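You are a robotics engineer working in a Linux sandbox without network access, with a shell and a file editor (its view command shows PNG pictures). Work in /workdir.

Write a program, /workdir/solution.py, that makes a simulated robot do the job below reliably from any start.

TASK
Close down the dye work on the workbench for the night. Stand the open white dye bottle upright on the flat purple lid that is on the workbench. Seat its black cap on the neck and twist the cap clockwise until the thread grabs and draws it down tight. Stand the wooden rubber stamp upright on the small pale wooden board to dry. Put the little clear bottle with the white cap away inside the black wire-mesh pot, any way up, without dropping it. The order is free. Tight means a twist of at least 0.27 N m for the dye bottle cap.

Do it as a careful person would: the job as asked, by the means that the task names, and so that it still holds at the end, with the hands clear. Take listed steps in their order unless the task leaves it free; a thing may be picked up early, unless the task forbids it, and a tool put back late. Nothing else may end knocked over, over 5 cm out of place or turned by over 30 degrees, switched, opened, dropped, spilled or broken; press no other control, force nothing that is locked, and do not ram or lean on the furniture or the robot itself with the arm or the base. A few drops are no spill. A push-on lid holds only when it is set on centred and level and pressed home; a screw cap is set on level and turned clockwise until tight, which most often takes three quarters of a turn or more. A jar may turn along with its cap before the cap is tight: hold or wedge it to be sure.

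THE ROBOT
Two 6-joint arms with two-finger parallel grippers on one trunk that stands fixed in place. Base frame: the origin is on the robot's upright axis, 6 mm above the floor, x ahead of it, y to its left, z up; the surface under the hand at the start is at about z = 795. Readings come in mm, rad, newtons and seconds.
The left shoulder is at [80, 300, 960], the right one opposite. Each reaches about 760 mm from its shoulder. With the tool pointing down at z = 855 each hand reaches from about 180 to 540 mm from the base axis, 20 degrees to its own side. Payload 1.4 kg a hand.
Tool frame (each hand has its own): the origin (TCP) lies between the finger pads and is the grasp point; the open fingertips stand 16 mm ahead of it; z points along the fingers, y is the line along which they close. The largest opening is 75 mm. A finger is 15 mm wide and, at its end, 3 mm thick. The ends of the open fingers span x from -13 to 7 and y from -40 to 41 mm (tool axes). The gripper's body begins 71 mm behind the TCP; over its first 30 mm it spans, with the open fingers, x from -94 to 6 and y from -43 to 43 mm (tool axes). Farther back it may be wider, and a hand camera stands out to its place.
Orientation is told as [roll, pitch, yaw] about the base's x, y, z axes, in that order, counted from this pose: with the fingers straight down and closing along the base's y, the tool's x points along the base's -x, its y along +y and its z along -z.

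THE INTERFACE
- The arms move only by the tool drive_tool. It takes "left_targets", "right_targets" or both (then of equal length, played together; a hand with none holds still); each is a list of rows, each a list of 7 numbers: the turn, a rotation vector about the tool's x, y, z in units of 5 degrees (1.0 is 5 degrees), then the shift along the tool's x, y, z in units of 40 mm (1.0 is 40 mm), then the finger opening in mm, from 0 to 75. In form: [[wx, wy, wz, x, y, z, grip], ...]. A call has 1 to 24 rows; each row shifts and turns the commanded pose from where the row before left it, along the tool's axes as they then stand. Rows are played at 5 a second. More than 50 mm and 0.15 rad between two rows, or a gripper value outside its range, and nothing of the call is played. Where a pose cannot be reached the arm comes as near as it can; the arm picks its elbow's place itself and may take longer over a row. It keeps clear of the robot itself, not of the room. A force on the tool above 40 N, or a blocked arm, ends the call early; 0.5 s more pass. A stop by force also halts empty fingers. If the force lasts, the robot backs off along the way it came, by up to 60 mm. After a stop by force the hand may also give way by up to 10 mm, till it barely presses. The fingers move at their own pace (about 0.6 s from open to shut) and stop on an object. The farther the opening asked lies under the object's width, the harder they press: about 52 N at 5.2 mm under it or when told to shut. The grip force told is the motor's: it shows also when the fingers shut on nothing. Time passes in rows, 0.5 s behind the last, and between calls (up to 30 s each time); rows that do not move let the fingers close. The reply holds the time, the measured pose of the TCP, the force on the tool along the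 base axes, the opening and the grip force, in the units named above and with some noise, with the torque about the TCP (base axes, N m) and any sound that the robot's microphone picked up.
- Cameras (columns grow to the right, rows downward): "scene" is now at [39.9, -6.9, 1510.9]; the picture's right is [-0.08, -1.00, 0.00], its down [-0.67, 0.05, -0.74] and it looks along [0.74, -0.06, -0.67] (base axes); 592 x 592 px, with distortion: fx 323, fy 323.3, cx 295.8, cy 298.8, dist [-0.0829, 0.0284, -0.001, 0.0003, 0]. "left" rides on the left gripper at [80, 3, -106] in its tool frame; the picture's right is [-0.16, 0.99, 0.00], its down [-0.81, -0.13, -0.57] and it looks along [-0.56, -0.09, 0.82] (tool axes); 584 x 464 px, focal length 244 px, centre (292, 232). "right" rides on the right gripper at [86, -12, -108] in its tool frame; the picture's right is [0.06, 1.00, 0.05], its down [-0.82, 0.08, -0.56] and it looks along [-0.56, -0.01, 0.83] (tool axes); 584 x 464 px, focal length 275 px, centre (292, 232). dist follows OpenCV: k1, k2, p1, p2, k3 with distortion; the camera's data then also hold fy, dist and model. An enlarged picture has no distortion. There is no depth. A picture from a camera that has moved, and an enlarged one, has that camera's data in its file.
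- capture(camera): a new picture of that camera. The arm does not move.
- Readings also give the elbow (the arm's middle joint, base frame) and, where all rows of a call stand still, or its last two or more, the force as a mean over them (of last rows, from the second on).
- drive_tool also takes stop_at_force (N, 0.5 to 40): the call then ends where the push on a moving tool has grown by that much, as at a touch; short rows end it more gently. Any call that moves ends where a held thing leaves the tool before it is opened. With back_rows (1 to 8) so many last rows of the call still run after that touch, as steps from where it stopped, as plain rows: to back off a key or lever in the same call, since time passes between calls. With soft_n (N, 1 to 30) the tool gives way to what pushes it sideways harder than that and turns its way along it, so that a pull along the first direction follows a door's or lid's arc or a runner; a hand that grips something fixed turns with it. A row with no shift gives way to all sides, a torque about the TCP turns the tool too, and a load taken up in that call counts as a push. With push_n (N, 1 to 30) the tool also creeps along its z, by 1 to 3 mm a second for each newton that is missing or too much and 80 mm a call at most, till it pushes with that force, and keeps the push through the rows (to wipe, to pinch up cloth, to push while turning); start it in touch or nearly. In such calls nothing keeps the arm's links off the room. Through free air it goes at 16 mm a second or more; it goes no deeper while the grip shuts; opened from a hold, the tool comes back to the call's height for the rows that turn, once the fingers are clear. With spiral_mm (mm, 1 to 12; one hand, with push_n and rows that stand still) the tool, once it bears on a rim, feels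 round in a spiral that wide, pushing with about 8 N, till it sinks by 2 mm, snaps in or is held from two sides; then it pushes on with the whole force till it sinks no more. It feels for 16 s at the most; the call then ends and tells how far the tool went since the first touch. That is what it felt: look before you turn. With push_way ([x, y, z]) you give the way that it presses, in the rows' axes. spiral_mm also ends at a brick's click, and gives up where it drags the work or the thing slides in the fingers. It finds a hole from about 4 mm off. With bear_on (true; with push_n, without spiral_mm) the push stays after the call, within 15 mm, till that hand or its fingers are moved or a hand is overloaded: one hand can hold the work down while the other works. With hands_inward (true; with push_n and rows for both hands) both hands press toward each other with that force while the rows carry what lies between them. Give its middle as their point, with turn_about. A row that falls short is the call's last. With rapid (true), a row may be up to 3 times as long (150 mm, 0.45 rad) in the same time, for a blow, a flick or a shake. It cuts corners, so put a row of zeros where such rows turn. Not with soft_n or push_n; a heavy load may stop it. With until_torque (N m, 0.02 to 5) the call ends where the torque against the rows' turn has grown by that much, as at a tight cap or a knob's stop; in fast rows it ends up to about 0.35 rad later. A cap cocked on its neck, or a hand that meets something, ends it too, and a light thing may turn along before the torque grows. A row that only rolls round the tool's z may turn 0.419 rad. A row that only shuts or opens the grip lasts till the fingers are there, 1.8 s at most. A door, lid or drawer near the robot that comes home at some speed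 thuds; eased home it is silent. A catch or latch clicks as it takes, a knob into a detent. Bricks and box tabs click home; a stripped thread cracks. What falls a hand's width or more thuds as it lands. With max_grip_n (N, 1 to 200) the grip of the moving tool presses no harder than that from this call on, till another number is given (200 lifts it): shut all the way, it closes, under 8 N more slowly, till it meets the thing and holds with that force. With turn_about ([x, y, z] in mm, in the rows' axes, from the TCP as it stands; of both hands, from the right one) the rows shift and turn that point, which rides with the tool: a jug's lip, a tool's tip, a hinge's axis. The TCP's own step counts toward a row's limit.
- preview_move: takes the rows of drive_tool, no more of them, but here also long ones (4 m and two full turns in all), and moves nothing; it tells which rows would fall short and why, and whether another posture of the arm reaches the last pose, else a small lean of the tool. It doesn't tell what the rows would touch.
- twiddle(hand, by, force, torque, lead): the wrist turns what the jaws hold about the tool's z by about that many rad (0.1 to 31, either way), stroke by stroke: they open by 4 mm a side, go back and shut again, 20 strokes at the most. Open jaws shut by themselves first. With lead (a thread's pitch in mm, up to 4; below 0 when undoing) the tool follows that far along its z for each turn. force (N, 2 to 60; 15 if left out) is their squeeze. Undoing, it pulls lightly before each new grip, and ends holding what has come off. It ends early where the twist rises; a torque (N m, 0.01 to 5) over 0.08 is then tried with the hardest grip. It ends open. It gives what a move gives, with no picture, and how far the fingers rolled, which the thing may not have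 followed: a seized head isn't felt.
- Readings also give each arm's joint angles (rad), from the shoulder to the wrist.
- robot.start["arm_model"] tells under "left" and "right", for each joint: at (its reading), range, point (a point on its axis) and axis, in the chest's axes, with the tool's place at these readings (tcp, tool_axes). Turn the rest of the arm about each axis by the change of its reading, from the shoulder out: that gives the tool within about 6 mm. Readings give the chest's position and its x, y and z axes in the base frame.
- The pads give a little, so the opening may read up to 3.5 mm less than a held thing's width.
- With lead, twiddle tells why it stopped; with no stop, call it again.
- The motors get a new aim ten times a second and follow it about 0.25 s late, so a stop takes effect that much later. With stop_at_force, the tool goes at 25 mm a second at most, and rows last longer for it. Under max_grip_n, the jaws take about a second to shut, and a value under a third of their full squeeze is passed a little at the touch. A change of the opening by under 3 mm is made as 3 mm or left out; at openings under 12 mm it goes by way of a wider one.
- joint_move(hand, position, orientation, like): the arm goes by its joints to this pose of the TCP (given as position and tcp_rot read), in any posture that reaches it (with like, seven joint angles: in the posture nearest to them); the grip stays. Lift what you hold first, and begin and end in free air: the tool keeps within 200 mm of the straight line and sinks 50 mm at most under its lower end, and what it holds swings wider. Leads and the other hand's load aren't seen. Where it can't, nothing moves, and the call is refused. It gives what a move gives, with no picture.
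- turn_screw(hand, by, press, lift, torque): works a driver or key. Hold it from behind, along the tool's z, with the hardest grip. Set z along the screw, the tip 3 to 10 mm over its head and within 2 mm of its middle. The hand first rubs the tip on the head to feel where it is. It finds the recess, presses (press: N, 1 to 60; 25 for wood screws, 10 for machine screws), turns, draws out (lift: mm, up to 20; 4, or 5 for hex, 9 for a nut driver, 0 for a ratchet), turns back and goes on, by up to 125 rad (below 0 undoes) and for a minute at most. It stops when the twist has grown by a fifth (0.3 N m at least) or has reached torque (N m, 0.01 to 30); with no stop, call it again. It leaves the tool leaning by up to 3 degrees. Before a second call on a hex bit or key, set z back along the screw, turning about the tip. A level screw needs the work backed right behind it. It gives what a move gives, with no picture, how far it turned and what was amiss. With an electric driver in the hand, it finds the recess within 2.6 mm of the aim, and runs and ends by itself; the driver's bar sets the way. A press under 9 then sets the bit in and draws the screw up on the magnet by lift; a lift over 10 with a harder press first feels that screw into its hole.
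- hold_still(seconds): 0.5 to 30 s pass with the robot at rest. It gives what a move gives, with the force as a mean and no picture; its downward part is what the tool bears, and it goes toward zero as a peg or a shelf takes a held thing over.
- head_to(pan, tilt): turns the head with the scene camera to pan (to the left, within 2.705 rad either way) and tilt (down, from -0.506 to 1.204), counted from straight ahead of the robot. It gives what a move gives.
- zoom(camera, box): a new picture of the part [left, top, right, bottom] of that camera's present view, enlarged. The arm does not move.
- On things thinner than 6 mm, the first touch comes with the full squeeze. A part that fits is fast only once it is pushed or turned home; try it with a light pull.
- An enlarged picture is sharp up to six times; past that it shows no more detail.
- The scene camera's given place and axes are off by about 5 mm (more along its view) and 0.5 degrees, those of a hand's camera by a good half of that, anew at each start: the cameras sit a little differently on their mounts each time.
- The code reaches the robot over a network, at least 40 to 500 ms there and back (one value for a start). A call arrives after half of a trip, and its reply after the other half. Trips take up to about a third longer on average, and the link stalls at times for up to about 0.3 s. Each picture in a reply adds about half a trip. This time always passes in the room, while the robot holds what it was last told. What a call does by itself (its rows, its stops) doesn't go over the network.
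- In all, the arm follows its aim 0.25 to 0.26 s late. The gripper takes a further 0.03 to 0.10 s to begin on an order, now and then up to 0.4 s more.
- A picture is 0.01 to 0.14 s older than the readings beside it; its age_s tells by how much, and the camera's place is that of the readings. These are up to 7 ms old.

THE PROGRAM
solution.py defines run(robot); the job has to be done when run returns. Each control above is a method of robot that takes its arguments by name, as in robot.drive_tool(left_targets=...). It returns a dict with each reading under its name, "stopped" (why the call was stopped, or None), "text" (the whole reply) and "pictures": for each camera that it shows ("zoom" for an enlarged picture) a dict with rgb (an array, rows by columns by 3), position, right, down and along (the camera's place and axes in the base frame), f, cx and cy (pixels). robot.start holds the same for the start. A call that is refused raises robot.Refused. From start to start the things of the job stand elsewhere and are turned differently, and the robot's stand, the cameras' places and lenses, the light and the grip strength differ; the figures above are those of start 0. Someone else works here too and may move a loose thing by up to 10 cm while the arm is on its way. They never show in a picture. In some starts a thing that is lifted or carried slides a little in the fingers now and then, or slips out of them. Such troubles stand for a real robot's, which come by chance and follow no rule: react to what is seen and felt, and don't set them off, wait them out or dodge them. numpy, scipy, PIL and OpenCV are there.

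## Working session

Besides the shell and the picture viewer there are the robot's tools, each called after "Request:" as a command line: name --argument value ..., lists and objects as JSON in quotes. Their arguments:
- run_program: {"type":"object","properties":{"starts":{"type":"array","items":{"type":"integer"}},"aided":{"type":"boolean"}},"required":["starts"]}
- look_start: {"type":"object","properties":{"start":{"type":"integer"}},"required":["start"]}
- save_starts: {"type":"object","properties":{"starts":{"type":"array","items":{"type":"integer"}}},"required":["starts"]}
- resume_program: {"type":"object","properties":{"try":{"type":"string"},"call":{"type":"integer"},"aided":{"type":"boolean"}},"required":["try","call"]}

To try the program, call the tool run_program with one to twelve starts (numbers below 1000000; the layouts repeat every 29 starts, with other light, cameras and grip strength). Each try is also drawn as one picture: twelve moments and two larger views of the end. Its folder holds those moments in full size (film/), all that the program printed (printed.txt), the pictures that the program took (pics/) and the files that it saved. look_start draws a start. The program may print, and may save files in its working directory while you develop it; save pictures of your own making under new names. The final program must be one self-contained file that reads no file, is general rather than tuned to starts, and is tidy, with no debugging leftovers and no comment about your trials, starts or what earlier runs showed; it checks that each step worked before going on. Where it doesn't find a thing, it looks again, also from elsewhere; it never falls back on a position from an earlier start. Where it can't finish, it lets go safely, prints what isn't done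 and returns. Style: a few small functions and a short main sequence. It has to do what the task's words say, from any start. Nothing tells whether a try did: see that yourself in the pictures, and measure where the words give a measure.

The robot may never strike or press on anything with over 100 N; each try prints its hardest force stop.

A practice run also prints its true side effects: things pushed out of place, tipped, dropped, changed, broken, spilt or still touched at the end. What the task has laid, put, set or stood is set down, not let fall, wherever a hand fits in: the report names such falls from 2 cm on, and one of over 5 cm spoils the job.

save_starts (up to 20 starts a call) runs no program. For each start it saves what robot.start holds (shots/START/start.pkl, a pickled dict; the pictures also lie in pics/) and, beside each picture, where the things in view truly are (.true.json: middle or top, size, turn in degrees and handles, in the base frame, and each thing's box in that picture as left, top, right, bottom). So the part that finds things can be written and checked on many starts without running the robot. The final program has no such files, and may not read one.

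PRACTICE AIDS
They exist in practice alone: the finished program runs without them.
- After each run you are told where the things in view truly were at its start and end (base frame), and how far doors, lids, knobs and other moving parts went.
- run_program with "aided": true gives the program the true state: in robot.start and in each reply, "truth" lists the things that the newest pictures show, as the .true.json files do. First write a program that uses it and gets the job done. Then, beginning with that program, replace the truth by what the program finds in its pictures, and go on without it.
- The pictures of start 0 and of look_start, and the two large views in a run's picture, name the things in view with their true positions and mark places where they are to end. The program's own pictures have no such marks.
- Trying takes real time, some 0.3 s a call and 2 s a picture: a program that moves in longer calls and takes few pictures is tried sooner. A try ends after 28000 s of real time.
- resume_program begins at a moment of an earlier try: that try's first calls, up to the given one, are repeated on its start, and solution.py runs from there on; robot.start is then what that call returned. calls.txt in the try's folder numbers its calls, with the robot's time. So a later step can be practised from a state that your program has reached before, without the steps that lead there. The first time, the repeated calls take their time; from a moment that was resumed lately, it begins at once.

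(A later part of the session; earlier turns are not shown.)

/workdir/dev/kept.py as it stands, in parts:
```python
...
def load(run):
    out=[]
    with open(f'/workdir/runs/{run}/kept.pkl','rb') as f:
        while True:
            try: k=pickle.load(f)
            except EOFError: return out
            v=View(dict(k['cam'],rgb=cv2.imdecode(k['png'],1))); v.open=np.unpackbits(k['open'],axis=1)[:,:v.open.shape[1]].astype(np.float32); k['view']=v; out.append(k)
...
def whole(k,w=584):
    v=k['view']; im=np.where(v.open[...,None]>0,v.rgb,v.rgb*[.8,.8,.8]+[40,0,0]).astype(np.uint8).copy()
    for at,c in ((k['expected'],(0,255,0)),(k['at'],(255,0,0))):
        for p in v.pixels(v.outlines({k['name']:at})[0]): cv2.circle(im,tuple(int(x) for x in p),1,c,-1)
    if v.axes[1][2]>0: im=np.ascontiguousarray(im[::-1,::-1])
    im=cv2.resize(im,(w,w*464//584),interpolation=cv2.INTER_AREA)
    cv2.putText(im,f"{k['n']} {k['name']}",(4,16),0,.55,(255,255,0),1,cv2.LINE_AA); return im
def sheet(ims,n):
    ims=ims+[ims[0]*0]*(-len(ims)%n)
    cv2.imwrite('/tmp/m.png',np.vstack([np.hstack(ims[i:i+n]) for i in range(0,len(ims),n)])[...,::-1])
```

```bash
cd /workdir/dev; ./rep 037 | cut -c1-2600
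```

```text
== 037_start196
sight board 0.7 [-3.5 17.7 3. ];sight board 0.67 [-0. 2.2 -0.7];low 0.43;dye 0.78 0.35 [12.6 -1.6 0. ];low -1.52;0.66 0.62 [-13.6 12.7 20.6];0.69 0.7 [-1. 1.3 7.4];0.81 0.72 [9.1 -4.7 -1.7];0.65 0.71 [1.8 0.7 6.9];0.72 0.7 [0.5 -1.1 -9.1];T(0.66 -0.5 0.01);dye 0.29 0.33 [-12.6 27.4 0. ];lid 0.62 0.78 [0.1 0.1 -0. ];low 0.86;clear 0.48 0.4 [-3.8 0.8 0. ];pot 0.45 0.21 [-9.5 -0.9 0. ];low 2.12;
== 037_start212
sight board 0.73 [-6.9 -0.6 3.4];low -0.16;dye 0.51 0.4 [-3. -6.5 0. ];low 0.88;0.74 0.64 [-3.9 -3.9 18.9];0.74 0.66 [-0.4 -1.9 8.9];0.82 0.62 [2.7 -1.6 -9.5];T(0.8 -0.65 0);dye 0.99 0.48 [0.9 2. 0. ];lid 0.93 0.74 [-0.1 0. 0. ];low -0.57;clear 1.0 0.33 [4.9 2.1 0. ];low 2.53;clear 1.0 0.5 [3.3 -0.9 0. ];pot 1.0 0.73 [-0.3 0.2 0. ];low 4.85;
== 037_start219
sight board 0.6 [-5.4 -2.2 4.7];low -1.15;cap 0.0 235447202.65 [-8.8 28. -0. ];low 0.03;dye 0.31 0.91 [-2.8 13.9 0. ];low 2.28;0.76 0.68 [-2.5 -0.5 11.8];0.7 0.67 [-0.6 0.3 5.9];0.73 0.71 [-0.5 -0.2 -9. ];T(0.7 -0.68 0.02);dye 0.98 0.48 [-0.8 -2.7 0. ];lid 0.92 0.76 [0. -0.1 -0. ];low 1.65;clear 1.0 0.34 [12.2 7.6 0. ];clear 1.0 0.43 [-1.9 0.7 0. ];low 1.78;clear 1.0 0.57 [2.3 0.2 0. ];pot 1.0 0.71 [0.1 0.1 0. ];low 2.55;
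== 037_start225
sight board 0.77 [-5.7 4.6 2.1];sight board 0.76 [-0. 0.9 -0.3];low -2.0;dye 0.7 0.32 [10.8 20. 0. ];low 0.89;0.84 0.62 [-19.5 3.4 28.1];0.92 0.72 [4.7 0.8 4.3];0.6 0.25 [12.4 17. -14.3];0.84 0.72 [1.9 0.3 9. ];0.84 0.68 [-1.6 -0. 6.2];0.59 0.27 [-15.9 10.1 3.8];0.74 0.71 [0.9 2.4 8.2];0.85 0.71 [-1.6 2.1 6.5];0.8 0.16 [10.4 19. -16. ];SETBACK the cap does not go onto the neck;0.6 0.6 [-11.8 3.7 20.6];0.7 0.69 [-3.5 -1.2 4.4];0.64 0.24 [-8.9 -0.5 -16.7];0.66 0.67 [4.5 2.2 8.6];0.64 0.67 [-0.9 1.3 8. ];0.62 0.24 [-17.8 -19.3 -15.6];0.88 0.67 [4.9 1.3 9.3];0.88 0.69 [-2.3 1.1 7.5];0.6 0.25 [-20.7 -5.9 -15.7];SETBACK the cap does not go onto the neck;clear 0.45 0.5 [-11.5 -5.8 0. ];pot 0.37 0.34 [2.5 28.3 0. ];low -2.61;0.87 0.66 [-7.8 6.7 19. ];0.85 0.73 [0.8 -1.1 5.4];0.73 0.69 [-0.5 -0.4 -8.4];SETBACK the cap is not between the fingers;0.88 0.69 [-0.5 -0.6 -8.3];T(1.02 -0.88 -0.07);dye 0.75 0.24 [-16.8 -2.2 0. ];lid 0.67 0.79 [0.3 0.1 0. ];low 0.51;dye 0.77 0.51 [-0.2 2.4 0. ];lid 0.67 0.73 [0.3 0.2 0. ];low 2.92;
== 037_start227
sight board 0.73 [0.3 -0.1 6.3];low -4.33;cap 0.14 0.73 [-18.6 -22. 0. ];low 22.27;low 22.27;low 22.47;low 26.17;low 28.17;low 22.27;low 21.87;dye 0.88 0.41 [4.1 -5.1 0. ];low 0.26;SETBACK the cap is no longer where it was;clear 1.0 0.49 [4.5 5.9 0. ];clear 1.0 0.5 [-0.2 0.2 0. ];low -1.21;clear 1.0 0.55 [-2.2 2.7 0. ];pot 1.0 0.67 [0.4 0. 0. ];low 0.6;SETBACK the cap is no longer where it was;SETBACK the cap is no longer where it was;SETBACK the cap is no longer where it was;SETBACK the cap is no longer where it was;SETBACK the cap is no longer where it was;
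== 037_start283
sight board 0.42 [-5.9 27.3 2.8];stamp 0.81 0.4 [2.8 -13.6 0. ];board 0.83 0.75 [0.3 0. 0. ];sight board 0.47 [-5.1 12.6 3.1];stamp 0.86 0.56 [-0.1 -1.5 0. ];board 0.83 0.74 [0.3 -0. 0. ];low 1.36;dye 1.0 0.4 [14.4 -0.6 0. ];dye 1.0 0.45 [-0.7 0.6 0. ];low 0.7;0.59 0.63 [-11.4 19.9 24.3];0.43 0.59 [-3.9 -9.1 7.1];0.57 0.44 [0.4 8.5 -0.1];0.49 0.53 [-4. -4.8 8.5];0.58 0.59 [0.5 3.8 5.1];0.64 0.59 [-2.1 -5.4 0.6];0.64 0.6 [1.3 0.5 23.9];0.58 0.38 [-1.3 -4.5 9.4];0.49 0.43 [3.5 -3.8 1.3];0.39 0.42 [-1.4 1.4 4.2];0.48 0.38 [2.1 3.5 0.8];0.66 0.44 [-1.8 12.2 -4.4];0.64 0.64 [-2.6 -6.6 23.6];0.67 0.37 [0.2 -3.3 7.1];0.68 0.51 [0.3 1.6 -1.2];0.67 0.68 [-0.3 0.6 -9.2];T(0.89 -0.76 0.04);dye 0.86 0.37 [-9.2 -13.7 0. ];lid 0.78 0.78 [0.3 -0.1 0. ];low 3.72;clear 0.39 0.84 [-5.1 8.1 0. ];pot 0.31 0.29 [-14.9 -1.4 0. ];low -5.41;
```

```bash
cd /workdir/dev; python3 -c "
from kept import *
ims=[]
for r,ns in (('225',(2,5)),('283',(2,7,10,13))):
  K=[k for k in load('037_start'+r) if k['name']=='neck']
  ims+=[whole(K[i],440) for i in ns]
sheet(ims,3)
"; for r in 196 225 283; do ./lg 037_start$r "spots|PLAN cap" 100 | head -3; done; cat ../runs/03[345]*/log.txt ../runs/028*/log.txt ../runs/026*/log.txt | grep lowered | awk '{printf "%d\n",$2}' | sort -n | uniq -c | tr '\n' ' ' | sed 's/  */ /g'; awk '/OFFSET.* -8.4\]/{f=1} f{print} /SETBACK/{f=0}' ../runs/037_start225/log.txt | grep -v miss | sed 's/  */ /g; s/\[ /[/g' | cut -c1-170 | head -30
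```

```text
spots 7.3 [552. -189. 804.3] 21372952188823.38 226.1
spots 6.33 [552. -189. 804.3] 9.23 49.06
PLAN cap 9.23 [166.3 -562.8 822.8] [-25.4 50. ]
spots 7.74 [578.2 -189.4 804.9] 21372950420490.66 201.06
spots 7.37 [578.2 -189.4 804.9] 23.76 31.56
PLAN cap 23.76 [165.3 -558.7 823.4] [-19.3 53. ]
spots 7.37 [555.9 -181.5 807.8] 21372950786348.2 225.77
spots 6.24 [571.5 -169. 807.8] 6.3 43.33
PLAN cap 6.3 [175.2 -554.6 826.3] [-35.3 38. ]
 1 -12 1 -9 3 -6 1 -5 5 -4 3 -3 6 -2 20 -1 47 0 32 1 25 2 18 3 13 4 5 5 2 6 2 7 1 9 1 14 1 22 1 90 1 92 1 94 1 97 OFFSET 0.73 0.69 [-0.5 -0.4 -8.4] true False yaw 66.15 corr [1.2 1.7 -0.6]
 #538 t964.6 r n16 [582.7 -178.9 949.4] [8.6 -49.2 -10.2] F [-1.7 -2. -0.1] T [-0.1, -0.1, 0.12] g 31.7 26.8 {'until_torque': 0.5} 
 #539 t965.6 r n1 [582.9 -179.1 949.7] [8.5 -49.3 -10.1] F [-1. -1.9 -2.4] T [0.0, -0.04, 0.02] g 31.7 26.6 
 #540 t967.4 r n4 [582.7 -178.9 948.6] [8.6 -49.4 -10.1] F [2.9 0. 0.7] T [0.0, 0.01, 0.02] g 59.8 0.0 {'max_grip_n': 200} 
 #541 t970.9 r n13 [579.6 -184.1 958.3] [5. -48.8 58.1] F [-9.4 0.9 -2. ] T [-0.07, -0.05, -0.08] g 59.8 0.0 
 #542 t972.3 r n3 [585.4 -186.1 955.4] [5.1 -48.9 58.3] F [-7.4 1.1 -1.9] T [-0.05, -0.03, -0.04] g 59.8 0.1 
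 #543 zoom right
sight cap 0.81 [-1.1 -3.7 -0.2] shift [-1.5 13.1 3. ]
 #544 t974.4 r n3 [583.7 -190.5 949.6] [6.1 -48.7 57.3] F [3.6 -1.2 0.6] T [-0.06, 0.03, -0.05] g 59.8 0.1 
 #545 t976.0 r n3 [583.5 -190.4 948.6] [5.9 -48.9 57.7] F [6.1 -0.3 0.9] T [-0.05, 0.0, -0.06] g 59.8 0.1 
 #546 t977.5 r n3 [582.4 -189.9 954.9] [5.2 -49.3 58.3] F [4.5 -0.8 0.4] T [0.0, 0.02, -0.04] g 59.8 0.1 
 #547 t980.5 r n4 [582.7 -192.2 960.4] [4.5 -49.7 58.6] F [1.5 -0.4 -0.1] T [-0.01, 0.01, -0.01] g 0.5 0.7 {'max_grip_n': 42} 
SETBACK the cap is not between the fingers
```

View /tmp/m.png

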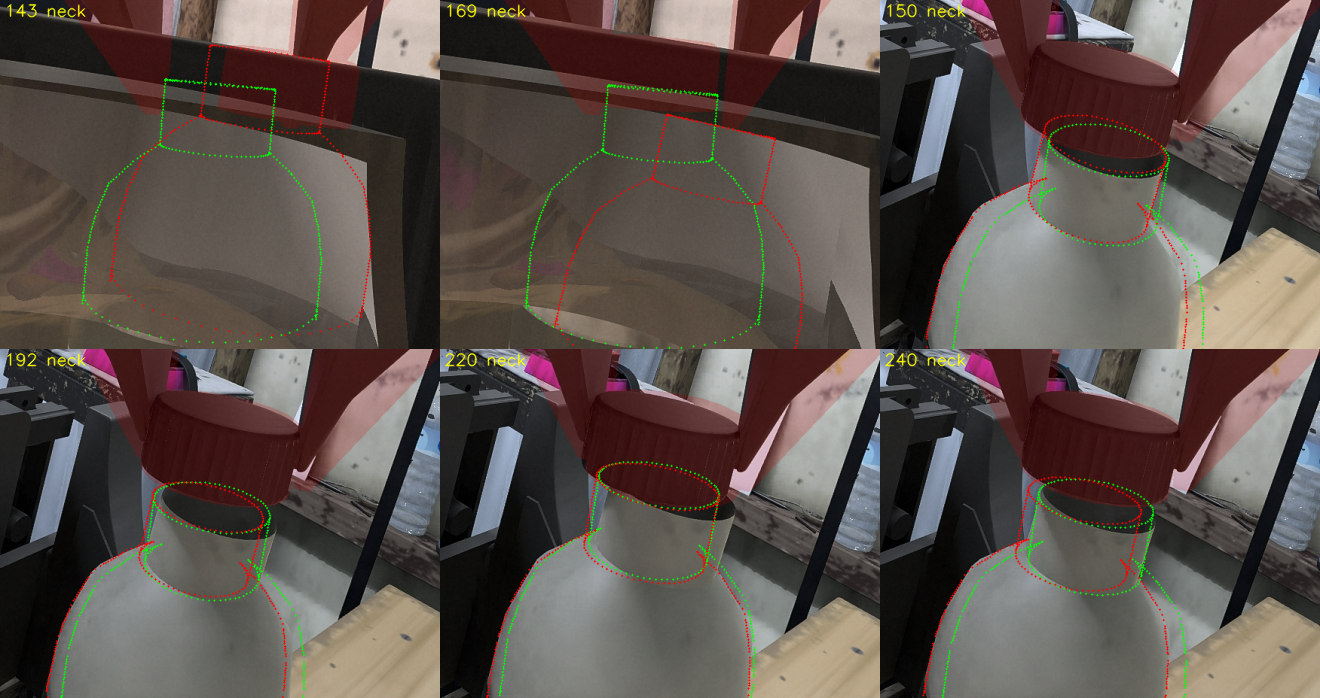

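```bash
cd /workdir/dev && wc -l p*.py job.py && cat p1_geometry.py p2_shapes.py p3_view.py
```

```text
   54 p1_geometry.py
   76 p2_shapes.py
   93 p3_view.py
   78 p4_survey.py
  212 p5_hand.py
  124 p6_bench.py
  140 p7_plan.py
  365 p8_steps.py
   73 job.py
 1215 total
from collections import Counter, namedtuple
from contextlib import suppress
from copy import copy

import cv2
import numpy as np
from scipy.spatial.transform import Rotation

rad = np.radians
UP = np.array([0.0, 0.0, 1.0])


# ------------------------------------------------------------------ geometry
# Poses are 4 x 4 matrices, lengths are mm and angles rad.

def pose(place=(0, 0, 0), turn=(0, 0, 0)):
    """The pose at a place, turned by a rotation vector."""
    result = np.eye(4)
    result[:3, :3] = Rotation.from_rotvec(turn).as_matrix()
    result[:3, 3] = place
    return result


def moved(by, points):
    return np.asarray(points, float) @ by[:3, :3].T + by[:3, 3]


def about(point, turn):
    """The motion that turns about a point."""
    return pose(point, turn) @ pose(-np.asarray(point, float))


def turn_of(motion):
    return Rotation.from_matrix(motion[:3, :3]).as_rotvec()


def unit(vectors):
    return vectors / (np.linalg.norm(vectors, axis=-1, keepdims=True) + 1e-9)


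def heading(angle):
    return np.stack([np.cos(angle), np.sin(angle), np.zeros_like(angle)], -1)


def bearing(vector):
    return np.arctan2(vector[1], vector[0])


def grid(*spans):
    return np.stack(np.meshgrid(*spans, indexing="ij"), -1).reshape(-1, len(spans))


inv = np.linalg.inv
norm = np.linalg.norm
from p1_geometry import *  #dev


# -------------------------------------------------------------------- shapes

class Solid:
    """A profile of (height, radius) points swept round a point or a rectangle.

    lines: the heights at which a crease or a printed line runs round it.
    """

    def __init__(self, profile, half_sides=(0, 0), lines=(), step=3):
        levels = [np.array(profile[:1], float)]
        for a, b in zip(profile, profile[1:]):
            levels.append(np.linspace(a, b, int(abs(b[0] - a[0]) / step) + 2)[1:])
        height, radius = np.vstack(levels).T
        spine, self.outward = self.section(half_sides, radius.max())
        self.points = spine + radius[:, None, None] * self.outward + height[:, None, None] * UP
        self.middles = (self.points[1:] + self.points[:-1]) / 2
        self.normals = unit(np.diff(height)[:, None, None] * self.outward - np.diff(radius)[:, None, None] * UP)
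        self.lined = np.isin(height[1:-1], lines)[:, None]

    @staticmethod
    def section(half_sides, radius):
        corners = np.array([[1, 1, 0], [-1, 1, 0], [-1, -1, 0], [1, -1, 0], [1, 1, 0]]) * [*half_sides, 0]
        spine, angles = [], []
        for k in range(4):
            arc = np.linspace(k, k + 1, int(radius * 0.6) + 1, endpoint=False)
            side = np.linspace(corners[k], corners[k + 1], int(norm(corners[k + 1] - corners[k]) / 4))
            spine += [corners[k]] * len(arc) + list(side)
            angles += list(arc) + [k + 1] * len(side)
        return np.array(spine), heading(np.array(angles) * np.pi / 2)

    def edges(self, eye):
        """Points of the outline and the lines that the eye sees, and the directions across them."""
        facing = np.sum(self.normals * (eye - self.middles), -1)
        front = facing > 0
        ring = (front[1:] != front[:-1]) | (self.lined & front[1:])
        rims = self.points[1:-1]
        across_rims = np.cross(np.cross(UP, self.outward), eye - rims)
        flank = front != np.roll(front, 1, 1)
        share = (np.abs(facing) / (np.abs(facing - np.roll(facing, 1, 1)) + 1e-9))[..., None]
        flanks, across_flanks = (a + share * (np.roll(a, 1, 1) - a) for a in (self.middles, self.normals))
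        return np.vstack([rims[ring], flanks[flank]]), np.vstack([across_rims[ring], across_flanks[flank]])


Kind = namedtuple("Kind", "solids height radius half_sides", defaults=[(0, 0)])
NECK = [(102, 28), (109, 26.8), (116, 24.5), (122, 19), (126.5, 13.2), (142, 13.2), (142, 0)]
KINDS = {
    "dye": Kind([Solid([(0, 0), (0, 23.5), (1.4, 26.7), (4.6, 28.1), (25, 28.1), (78, 28.1), (91, 28.1), *NECK],
                       lines=(25, 78, 91, 126.5, 142))], 142, 28),
    "neck": Kind([Solid([(88, 28.1), (91, 28.1), *NECK], lines=(91, 126.5, 142), step=0.7)], 142, 28),
    "clear": Kind([Solid([(0, 0), (0, 16), (2, 21.5), (7, 23), (25, 23), (48, 21.6), (65, 21.6), (85, 23.3),
                          (112, 23.3), (120, 21.6), (126, 16.5), (131, 11.7), (139.5, 11.7), (139.5, 14.2),
                          (152, 14.2), (152, 0)], lines=(152,))], 152, 24),
    "cap": Kind([Solid([(0, 0), (0, 16.4), (13.8, 16.4), (14.6, 16), (15, 15.2), (15, 0)], lines=(14.6,))], 15, 17),
    "pot": Kind([Solid([(0, 0), (0, 39), (8.5, 39.6), (8.5, 0)]), Solid([(30, 39.5), (80, 39.5)]),
                 Solid([(92.5, 38), (92.5, 40.3), (98, 40.3), (98, 38), (92.5, 38), (92.5, 40.3)])], 98, 41),
    "stamp": Kind([Solid([(5, 0), (5, 3), (15.5, 3), (15.5, 0)], (27.9, 12.3)),
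                   Solid([(22, 8.5), (34, 7), (45, 10.3), (55, 14.7), (62, 15.8), (68, 14.8), (73, 11.4), (76.5, 7),
                          (78, 0)])], 78, 4, (28, 12)),
    "lid": Kind([Solid([(0, 0), (0, 6), (8, 6), (19, 3), (19, 0)], (52.8, 43), lines=(19,))], 20, 6, (53, 43)),
    "board": Kind([Solid([(0, 0), (0, 1), (8.8, 1), (8.8, 0)], (28.9, 53.9), lines=(8.8,))], 9, 1, (29, 54)),
}


def outline(name, at, eye):
    """The edge points of a thing at a pose, and the directions across them."""
    parts = [solid.edges(moved(inv(at), eye)) for solid in KINDS[name].solids]
    points, across = (np.vstack(part) for part in zip(*parts))
    return moved(at, points), across @ at[:3, :3].T


def skin(name, at):
    """Points all over a thing at a pose."""
    return moved(at, np.vstack([solid.points.reshape(-1, 3) for solid in KINDS[name].solids]))
from p2_shapes import *  #dev


# ------------------------------------------------------------------ pictures

REACHES = (4, 4, 3, 3, 2, 2, 1.5, 1.5, 1.2, 1.2)


class View:
    """A picture with its camera, to which shapes are fitted."""

    def __init__(self, picture):
        self.rgb = picture["rgb"]
        self.eye = np.array(picture["position"], float)
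        self.axes = np.array([picture["right"], picture["down"], picture["along"]], float)
        self.focal = picture["f"]
        self.centre = np.array([picture["cx"], picture["cy"]]) - 0.5
        self.shade = np.log(cv2.GaussianBlur(self.rgb.astype(np.float32), (0, 0), 0.8) + 25)
        slope_u, slope_v = (cv2.Scharr(self.shade, -1, *order, scale=1 / 32) for order in ((1, 0), (0, 1)))
        self.slopes = np.dstack([np.sum(slope_u ** 2 - slope_v ** 2, -1), np.sum(2 * slope_u * slope_v, -1),
                                 np.sum(slope_u ** 2 + slope_v ** 2, -1)])
        self.open = np.ones(self.rgb.shape[:2], np.float32)

    def reduced(self, times):
        """The same view with fewer pixels."""
        rgb, mask = (cv2.resize(a, None, fx=1 / times, fy=1 / times, interpolation=cv2.INTER_AREA) for a in (self.rgb, self.open))
        cx, cy = (self.centre + 0.5) / times
        view = View(dict(zip(("right", "down", "along"), self.axes), position=self.eye, rgb=rgb, f=self.focal / times, cx=cx, cy=cy))
        view.open = cv2.erode(mask, np.ones((5, 5)))
        return view

    def pixels(self, points):
        seen = (np.asarray(points, float) - self.eye) @ self.axes.T
        return self.centre + self.focal * seen[..., :2] / np.maximum(seen[..., 2:], 1.0)

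    def hide(self, points):
        """Leaves the part of the picture that these points span out of all fits."""
        hull = cv2.convexHull(np.clip(self.pixels(points), -5000, 5000).astype(np.int32))
        cv2.polylines(cv2.fillConvexPoly(self.open, hull, 0), [hull], True, 0, 6)

    def on_level(self, pixels, height):
        """Where the rays through the pixels meet a level plane."""
        rays = (np.asarray(pixels) - self.centre) / self.focal @ self.axes[:2] + self.axes[2]
        return self.eye + rays * (height - self.eye[2]) / rays[..., 2:]

    @staticmethod
    def sample(image, pixels):
        return cv2.remap(image, np.clip(pixels, -9, 9999).astype(np.float32), None, cv2.INTER_LINEAR)

    def edge_strength(self, pixels, across):
        """How steeply the picture changes at the pixels, as far as it does so in the given directions."""
        double_cos, double_sin, power = np.moveaxis(self.sample(self.slopes, pixels), -1, 0)
        u, v = across[..., 0], across[..., 1]
        agreement = ((u * u - v * v) * double_cos + 2 * u * v * double_sin) / (power + 1e-9)
        return np.sqrt(power) * np.maximum(agreement, 0) ** 4 * self.sample(self.open, pixels)

    def outlines(self, things):
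        points, across = (np.vstack(part) for part in zip(*(outline(*thing, self.eye) for thing in things.items())))
        return points, unit(across @ self.axes[:2].T)

    def match(self, things, shifts):
        """For each shift of the things, the share of their outline that lies on edges."""
        points, across = self.outlines(things)
        pixels = self.pixels(points + shifts[:, None])
        strength = self.edge_strength(pixels, across)
        seen = self.sample(self.open, pixels).sum(1)
        return np.sum(strength / (strength + 0.03), 1) / np.maximum(seen, 0.5 * len(points))

    def fit(self, things, pivot, play, reaches=REACHES):
        """The motion that lays the things' outlines on the picture's edges.

        play: how far it is expected to turn about the pivot and to shift, along the base axes.
        reaches: within how many pixels edges are sought, round by round.
        """
        state = np.zeros(6)
        for reach in reaches:
            motion = pose(state[3:]) @ about(pivot, state[:3])
            points, across = self.outlines({name: motion @ at for name, at in things.items()})
            pixels = self.pixels(points)
            steps = np.arange(-3 * reach, 3 * reach + 0.1, 0.5)
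            strength = self.edge_strength(pixels[:, None] + steps[:, None] * across[:, None], across[:, None])
            left, middle, right = strength[:, :-2], strength[:, 1:-1], strength[:, 2:]
            peaks = steps[1:-1] + 0.25 * (right - left) / np.maximum(2 * middle - left - right, 1e-9)
            odds = (middle > left) * (middle >= right) * middle ** 2 / (middle ** 2 + 0.04 ** 2)
            odds = odds * np.exp(-0.5 * (steps[1:-1] / reach) ** 2)
            miss = np.sum(odds * peaks, 1) / (odds.sum(1) + 1e-9)
            weight = odds.sum(1) / (odds.sum(1) + 0.3) / (2 * reach) ** 2
            nudges = [np.cross(axis, points - pivot - state[3:]) for axis in np.eye(3)] + list(np.eye(3))
            effect = np.stack([np.sum((self.pixels(points + 1e-3 * n) - pixels) * across, 1) for n in nudges], 1)
            effect *= 1e3 * play
            wanted = miss + effect @ (state / play)
            state = play * np.linalg.solve(effect.T * weight @ effect + np.eye(6), effect.T @ (weight * wanted))
        return pose(state[3:]) @ about(pivot, state[:3])
```

```bash
cd /workdir/dev && cat p4_survey.py p5_hand.py
```

```text
from p3_view import *  #dev


# -------------------------------------------------------------------- survey

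def disc(radius, height, rim=False):
    ring = heading(np.arange(24) * np.pi / 12) * radius
    return (ring if rim else np.vstack([ring, ring[::2] * 0.6, ring[::6] * 0.2])) + height * UP


# Each thing's colour, the points that show it from above, and the turn after which it looks the same.
BADGES = {"dye": ("white", disc(18, 108), 0), "clear": ("white", disc(11, 151), 0), "cap": ("dark", disc(13, 10), 0),
          "pot": ("dark", disc(39, 95, rim=True), 0), "stamp": ("orange", disc(12, 60), np.pi),
          "lid": ("purple", disc(40, 19), np.pi), "board": ("pale", disc(25, 9), np.pi)}
STANDING = np.array([1e-4, 1e-4, 0.1, 12, 12, 12])
STILL = np.zeros((1, 3))


def top_view(tiles, level):
    """Joins pictures of the head camera into one that looks straight down, 1 px a mm at that level."""
    eye, ahead = tiles[0].eye, heading(bearing(tiles[0].axes[2]))
    camera = dict(position=eye, right=np.cross(ahead, UP), down=-ahead, along=-UP, f=eye[2] - level, cx=750, cy=1150)
    rgb, filled = np.zeros((860, 1500, 3)), np.zeros((860, 1500), bool)
    points = View(dict(camera, rgb=rgb[:9, :9])).on_level(np.indices(filled.shape)[::-1].transpose(1, 2, 0), level)
    for tile in tiles:
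        pixels = tile.pixels(points)
        part, inside = tile.sample(tile.rgb, pixels), tile.sample(tile.open, pixels) > 0.999
        shared = inside & filled
        rgb[inside] = part[inside] * (rgb[shared].sum(0) + 1) / (part[shared].sum(0) + 1)
        filled |= inside
    view = View(dict(camera, rgb=rgb))
    view.open = cv2.erode(filled.astype(np.float32), np.ones((7, 7)))
    return view


def colours(view):
    """Masks of the colours in a top view, judged against the bench's wood."""
    shade = view.shade[view.open > 0]
    warmth = shade[:, 0] - shade[:, 2]
    low, high = np.percentile(warmth, [50, 90])
    red, green, blue = np.moveaxis(view.shade - np.median(shade[(warmth > low) & (warmth < high)], 0), -1, 0)
    light, cool, tint = (red + green + blue) / 3, blue - red, green - (red + blue) / 2
    masks = {"white": (light > 0.15) & (cool > 0.08), "dark": (light < -0.3) & (cool > 0.05), "purple": tint < -0.25,
             "orange": (light > -0.3) & (cool < -0.13), "pale": (light > 0.1) & (cool < 0.12) & (tint > -0.1),
             "wood": (light > -0.5) & (light < 0.2) & (np.abs(cool - 0.02) < 0.2) & (np.abs(tint) < 0.1)}
    return {name: mask * view.open for name, mask in masks.items()}


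def best_fit(view, name, places, yaws, tries=4):
    """The best match and pose of an upright thing near one of the places."""
    cells = np.unique(np.floor(places[:, :2] / 50), axis=0, return_inverse=True)[1].ravel()
    starts = []
    for cell in np.unique(cells):
        group = places[cells == cell]
        middle = group.mean(0)
        scores = np.array([view.match({name: pose(middle, yaw * UP)}, group - middle) for yaw in yaws])
        turn, place = np.unravel_index(scores.argmax(), scores.shape)
        starts.append((scores.max(), pose(group[place], yaws[turn] * UP)))
    starts.sort(key=lambda start: -start[0])
    fits = [view.fit({name: at}, at[:3, 3], STANDING) @ at for _, at in starts[:tries]]
    return max([(view.match({name: at}, STILL)[0], at) for at in fits] + [(0, None)], key=lambda fit: fit[0])


def search(view, masks, name, places):
    """The best match and pose of a thing among the places that show its colour."""
    colour, badge, period = BADGES[name]
    for points, share in ((badge[:24:6], 0.45), (badge, 0.7)):
        shown = [view.sample(masks[colour], view.pixels(part[:, None] + points)).mean(1)
                 for part in np.array_split(places, len(places) // 20000 + 1) if len(part)]
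        places = places[np.concatenate(shown + [[]]) > share]
    return best_fit(view, name, places, np.arange(0, period + 0.01, rad(6))) if len(places) else (0, None)


def wood_rim(wood):
    """The corners of the bench's top in the picture, in clockwise order."""
    wood = cv2.morphologyEx(wood.astype(np.uint8), cv2.MORPH_OPEN, np.ones((15, 15)))
    top = max(cv2.findContours(wood, cv2.RETR_EXTERNAL, cv2.CHAIN_APPROX_SIMPLE)[0], key=cv2.contourArea)
    return cv2.approxPolyDP(cv2.convexHull(top), 8, True)[:, 0]
from p4_survey import *  #dev


# --------------------------------------------------------------------- hands
# A stance is [x, y, z, yaw, lean]: the fingers close level, head along yaw and lean out from straight down.

FINGERS_DOWN = np.diag([-1.0, 1.0, -1.0, 1.0])
OPEN = 75.0


class Setback(Exception):
    """A step did not go as it should."""


def stance(place, yaw=0.0, lean=0.0):
    return np.array([*place, yaw, lean], float)


def raised(stances, by):
    return stances + np.multiply.outer(by, stance(UP))


def backed(stances, by):
    """The stances drawn back along the fingers."""
    yaw, lean = stances[..., 3], stances[..., 4:]
    return np.concatenate([stances[..., :3] - by * (np.sin(lean) * heading(yaw) - np.cos(lean) * UP), stances[..., 3:]], -1)


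def poses_of(stances):
    stances = np.atleast_2d(stances)
    poses = np.tile(np.eye(4), (len(stances), 1, 1))
    poses[:, :3, :3] = Rotation.from_euler("ZY", stances[:, 3:] * [1, -1]).as_matrix()
    poses[:, :3, 3] = stances[:, :3]
    return poses @ FINGERS_DOWN


def finger(opening, side):
    """Points on the edges of a finger, in the tool's axes."""
    tip = np.array([[6, 0, 16], [6, 3, 16], [-9, 0, 16], [-9, 3, 16]])
    root = np.array([[6, 0, -64], [6, 26, -64], [-85, 0, -64], [-85, 26, -64]])
    return (np.linspace(tip, root, 5).reshape(-1, 3) + [0, opening / 2, 0]) * [1, side, 1]


PALM = grid(np.linspace(-94, 6, 5), np.linspace(-44, 44, 5), [-62, -97])
WRIST = np.vstack([grid([-15, -44], [-29, 0, 29], [-125, -155]), grid([0, -44], [-45, 0, 45], [-200, -240, -280])])


class Hand:
    """An arm with its gripper and camera. twist and shift take its read pose to its true one."""

    def __init__(self, robot, side):
        self.robot, self.side, self.reply = robot, side, robot.start
        axis, shoulder = np.array(robot.start["arm_model"][side]["point"][:2]) + robot.start["chest position"]
        self.base = np.array([*axis[:2], shoulder[2]])
        self.read = self.aim = self.reading()
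        self.twist, self.shift = np.eye(4), np.zeros(3)
        self.grip, self.load, self.taken = OPEN, {}, None
        self.mount = inv(self.read) @ self.camera_pose(robot.start["pictures"][side])
        self.focal = robot.start["pictures"][side]["f"]
        inward = -np.sign(self.base[1]) * rad(50)
        self.rest = stance(self.base + 270 * heading(inward) + 5 * UP, inward, rad(72))

    def told(self, what):
        return np.array(self.reply[f"{self.side}_{what}"])

    def reading(self):
        return pose(self.told("position"), Rotation.from_euler("xyz", self.told("tcp_rot")).as_rotvec()) @ FINGERS_DOWN

    @staticmethod
    def camera_pose(picture):
        return np.vstack([np.column_stack([picture[k] for k in ("right", "down", "along", "position")]), [0, 0, 0, 1]])

    @property
    def at(self):
        return pose(self.shift) @ self.read @ self.twist

    @property
    def now(self):
        ahead = np.cross(self.at[:3, 1], UP)
        return stance(self.at[:3, 3], bearing(ahead), np.arctan2(self.at[:3, 2] @ ahead, -self.at[2, 2]))

    @property
    def lead(self):
        return self.aim[:3, 3] - self.read[:3, 3]

    def bears(self):
        """Whether the hand presses down on something harder than the joints' friction explains."""
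        return self.told("contact_force")[2] > 10

    def correct(self, seen):
        """Takes note that the hand's camera saw the world displaced by that motion."""
        true = inv(seen) @ self.at
        self.twist = pose(turn=turn_of(inv(self.read) @ true))
        self.shift = true[:3, 3] - self.read[:3, 3]

    def view(self, close_to=None):
        """A new picture of the hand's camera, with the gripper masked out: whole, or enlarged round a point."""
        if close_to is None:
            picture = self.robot.capture(camera=self.side)["pictures"][self.side]
        else:
            seen = moved(inv(self.at @ self.mount), close_to)
            middle = np.clip(self.focal * seen[:2] / seen[2], [-190, -150], [190, 150]) + [292, 232]
            box = (np.tile(middle, 2) + [-97, -77, 97, 77]).astype(int).tolist()
            picture = self.robot.zoom(camera=self.side, box=box)["pictures"]["zoom"]
        read = self.camera_pose(picture) @ inv(self.mount)
        self.read = pose(read[:3, 3], turn_of(read))
        view = View(dict(picture, **dict(zip(("right", "down", "along", "position"), (self.at @ self.mount)[:3].T))))
        for part in (*self.fingers(), PALM):
            view.hide(moved(self.at, part))
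        return view

    def fingers(self):
        return [finger(self.told("opening"), side) for side in (1, -1)]

    def body(self):
        """Points on the rest of the hand, its camera, its line of sight and its load, in the tool's axes."""
        camera = moved(self.mount, grid([-12, 12], [-12, 12], [-30, -5]))
        stalk, gaze = np.linspace(camera.mean(0), camera.mean(0) * [0, 0, 1], 5), np.outer([0.4, 0.65], camera.mean(0))
        return np.vstack([PALM, WRIST, camera, stalk, gaze, *(skin(*held)[::23] for held in self.load.items())])

    def bulk(self):
        """Sets of points that span the forearm, the hand and its load."""
        wrist = moved(self.at, np.vstack([PALM, WRIST[WRIST[:, 2] > -210]]))
        forearm = np.vstack([end + grid(*[[-30, 30]] * 3) for end in (self.told("elbow"), moved(self.at, [-44, 0, -170]))])
        fingers = moved(self.at, np.vstack(self.fingers()))
        return [forearm, wrist, fingers, *(skin(name, self.at @ at) for name, at in self.load.items())]

    def joint_room(self, stances):
        """For each stance, roughly how many mm the arm has to spare before a joint's limit or the robot's body."""
        reads = pose(-self.shift - self.base) @ poses_of(stances) @ inv(self.twist)
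        x, _, z, tcp = np.moveaxis(reads[:, :3], -1, 0)
        wrist = tcp - 44 * x - 166 * z
        out = unit(wrist * [1, 1, 0])
        across = np.cross(UP, out)
        pitch = np.arctan2(z[:, 2], np.sum(z * out, 1))
        far, high = np.sum(wrist * out, 1) - 20 - 74 * np.cos(pitch), wrist[:, 2] - 74 * np.sin(pitch)
        span = np.hypot(far, high)
        forearm = np.arctan2(high, far) - np.arccos(np.clip((252 ** 2 + span ** 2 - 264 ** 2) / (504 * span), -1, 1))
        roll = np.arccos(np.clip(np.sum(unit(np.cross(across, z)) * x, 1), -1, 1))
        angles = [1.53 - np.abs(forearm - pitch - 0.24), 1.4 - np.abs(np.arcsin(np.sum(z * across, 1))), 2.05 - roll]
        camera = (reads @ self.mount)[:, :3, 3] * [1, np.sign(self.base[1]), 1]
        to_body = [norm(camera[:, :2], axis=1) - 88, np.max(camera - [142, 155, -95], 1)]
        return np.min([516 - span, span - 60, *to_body, *(200 * angle for angle in angles)], 0)

    def path(self, corners, pace=1.0):
        """Stances a row apart through the corners, on arcs round the arm's base."""
        polar = np.array([[np.hypot(*(s[:2] - self.base[:2])), bearing(s[:3] - self.base), *s[2:]] for s in corners])
        legs = []
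        for a, b in zip(polar, polar[1:]):
            rows = max(norm((b - a)[:3] * [1, max(a[0], b[0]), 1]) / 36, norm((b - a)[3:]) / 0.11) / pace
            legs.append(np.linspace(a, b, int(rows) + 2)[1:])
        polar = np.vstack(legs)
        return np.column_stack([self.base[:2] + polar[:, :1] * heading(polar[:, 1])[:, :2], polar[:, 2:]])

    def play(self, aims, **options):
        """Commands the read poses one after the other. Returns why the arm stopped short, if it did."""
        for first in range(0, len(aims), 24):
            rows, lead = [], inv(self.read) @ self.aim
            for aim in aims[first:first + 24]:
                step, self.aim = inv(self.aim) @ aim, aim
                rows.append([*(turn_of(step) / rad(5)).tolist(), *(step[:3, 3] / 40).tolist(), float(self.grip)])
            try:
                self.reply = self.robot.drive_tool(**{f"{self.side}_targets": rows}, **options)
            except self.robot.Refused as refusal:
                self.aim = self.read @ lead
                raise Setback(refusal) from refusal
            self.read = self.reading()
            if self.reply["stopped"]:
                self.aim = self.read
                return self.reply["stopped"]
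            if "out of reach" in self.reply["text"]:
                self.aim = self.read @ lead
                return "out of reach" if norm((aims[-1] - self.aim)[:3, 3]) > 15 else None
        return None

    def move(self, *corners, pace=1.0, **options):
        """Goes through the stances, with the command as far ahead as load and friction hold it now."""
        lead = inv(self.twist) @ inv(self.read) @ self.aim
        stances = np.vstack([self.now, self.path([self.now, *corners], pace), corners[-1]])
        return self.play(pose(-self.shift) @ poses_of(stances) @ lead, **options)

    def go(self, *corners, pace=1.0, within=np.inf):
        """Goes through the stances and makes up for the joints' lag till it is within so many mm of the last."""
        for _ in range(8):
            stopped = self.move(*corners, pace=pace)
            if stopped:
                raise Setback(f"the {self.side} arm was stopped: {stopped}")
            corners = corners[-1:]
            miss = inv(self.at) @ poses_of(corners)[0]
            log('   miss', self.at[:3, :3] @ miss[:3, 3], np.degrees(turn_of(miss)), 'lead', self.lead)  #dev
            held_back = self.bears() or norm(self.lead) > (60 if self.load else 16)
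            if held_back or norm([*miss[:3, 3], *60 * turn_of(miss)]) < within:
                break

    def go_home(self):
        """Goes to the resting stance by the joints, in the posture that the arm had at first."""
        aim = poses_of(self.rest)[0]
        with suppress(self.robot.Refused):
            self.reply = self.robot.joint_move(hand=self.side, position=self.rest[:3].tolist(),
                                               orientation=[0.0, -float(self.rest[4]), float(self.rest[3])],
                                               like=list(self.robot.start[f"{self.side}_joint angles"]))
            self.read, self.aim = self.reading(), aim

    def relax(self):
        """Takes the command back to where the hand is, so that it presses on nothing."""
        lead = inv(self.read) @ self.aim
        shares = np.linspace(1, 0, int(max(norm(lead[:3, 3]) / 10, norm(turn_of(lead)) / 0.05)) + 2)[1:]
        self.play([self.read @ pose(lead[:3, 3] * share, turn_of(lead) * share) for share in shares])

    def jaws(self, opening, force=200):
        self.grip = opening
        self.play([self.aim] * 4, max_grip_n=force)
```

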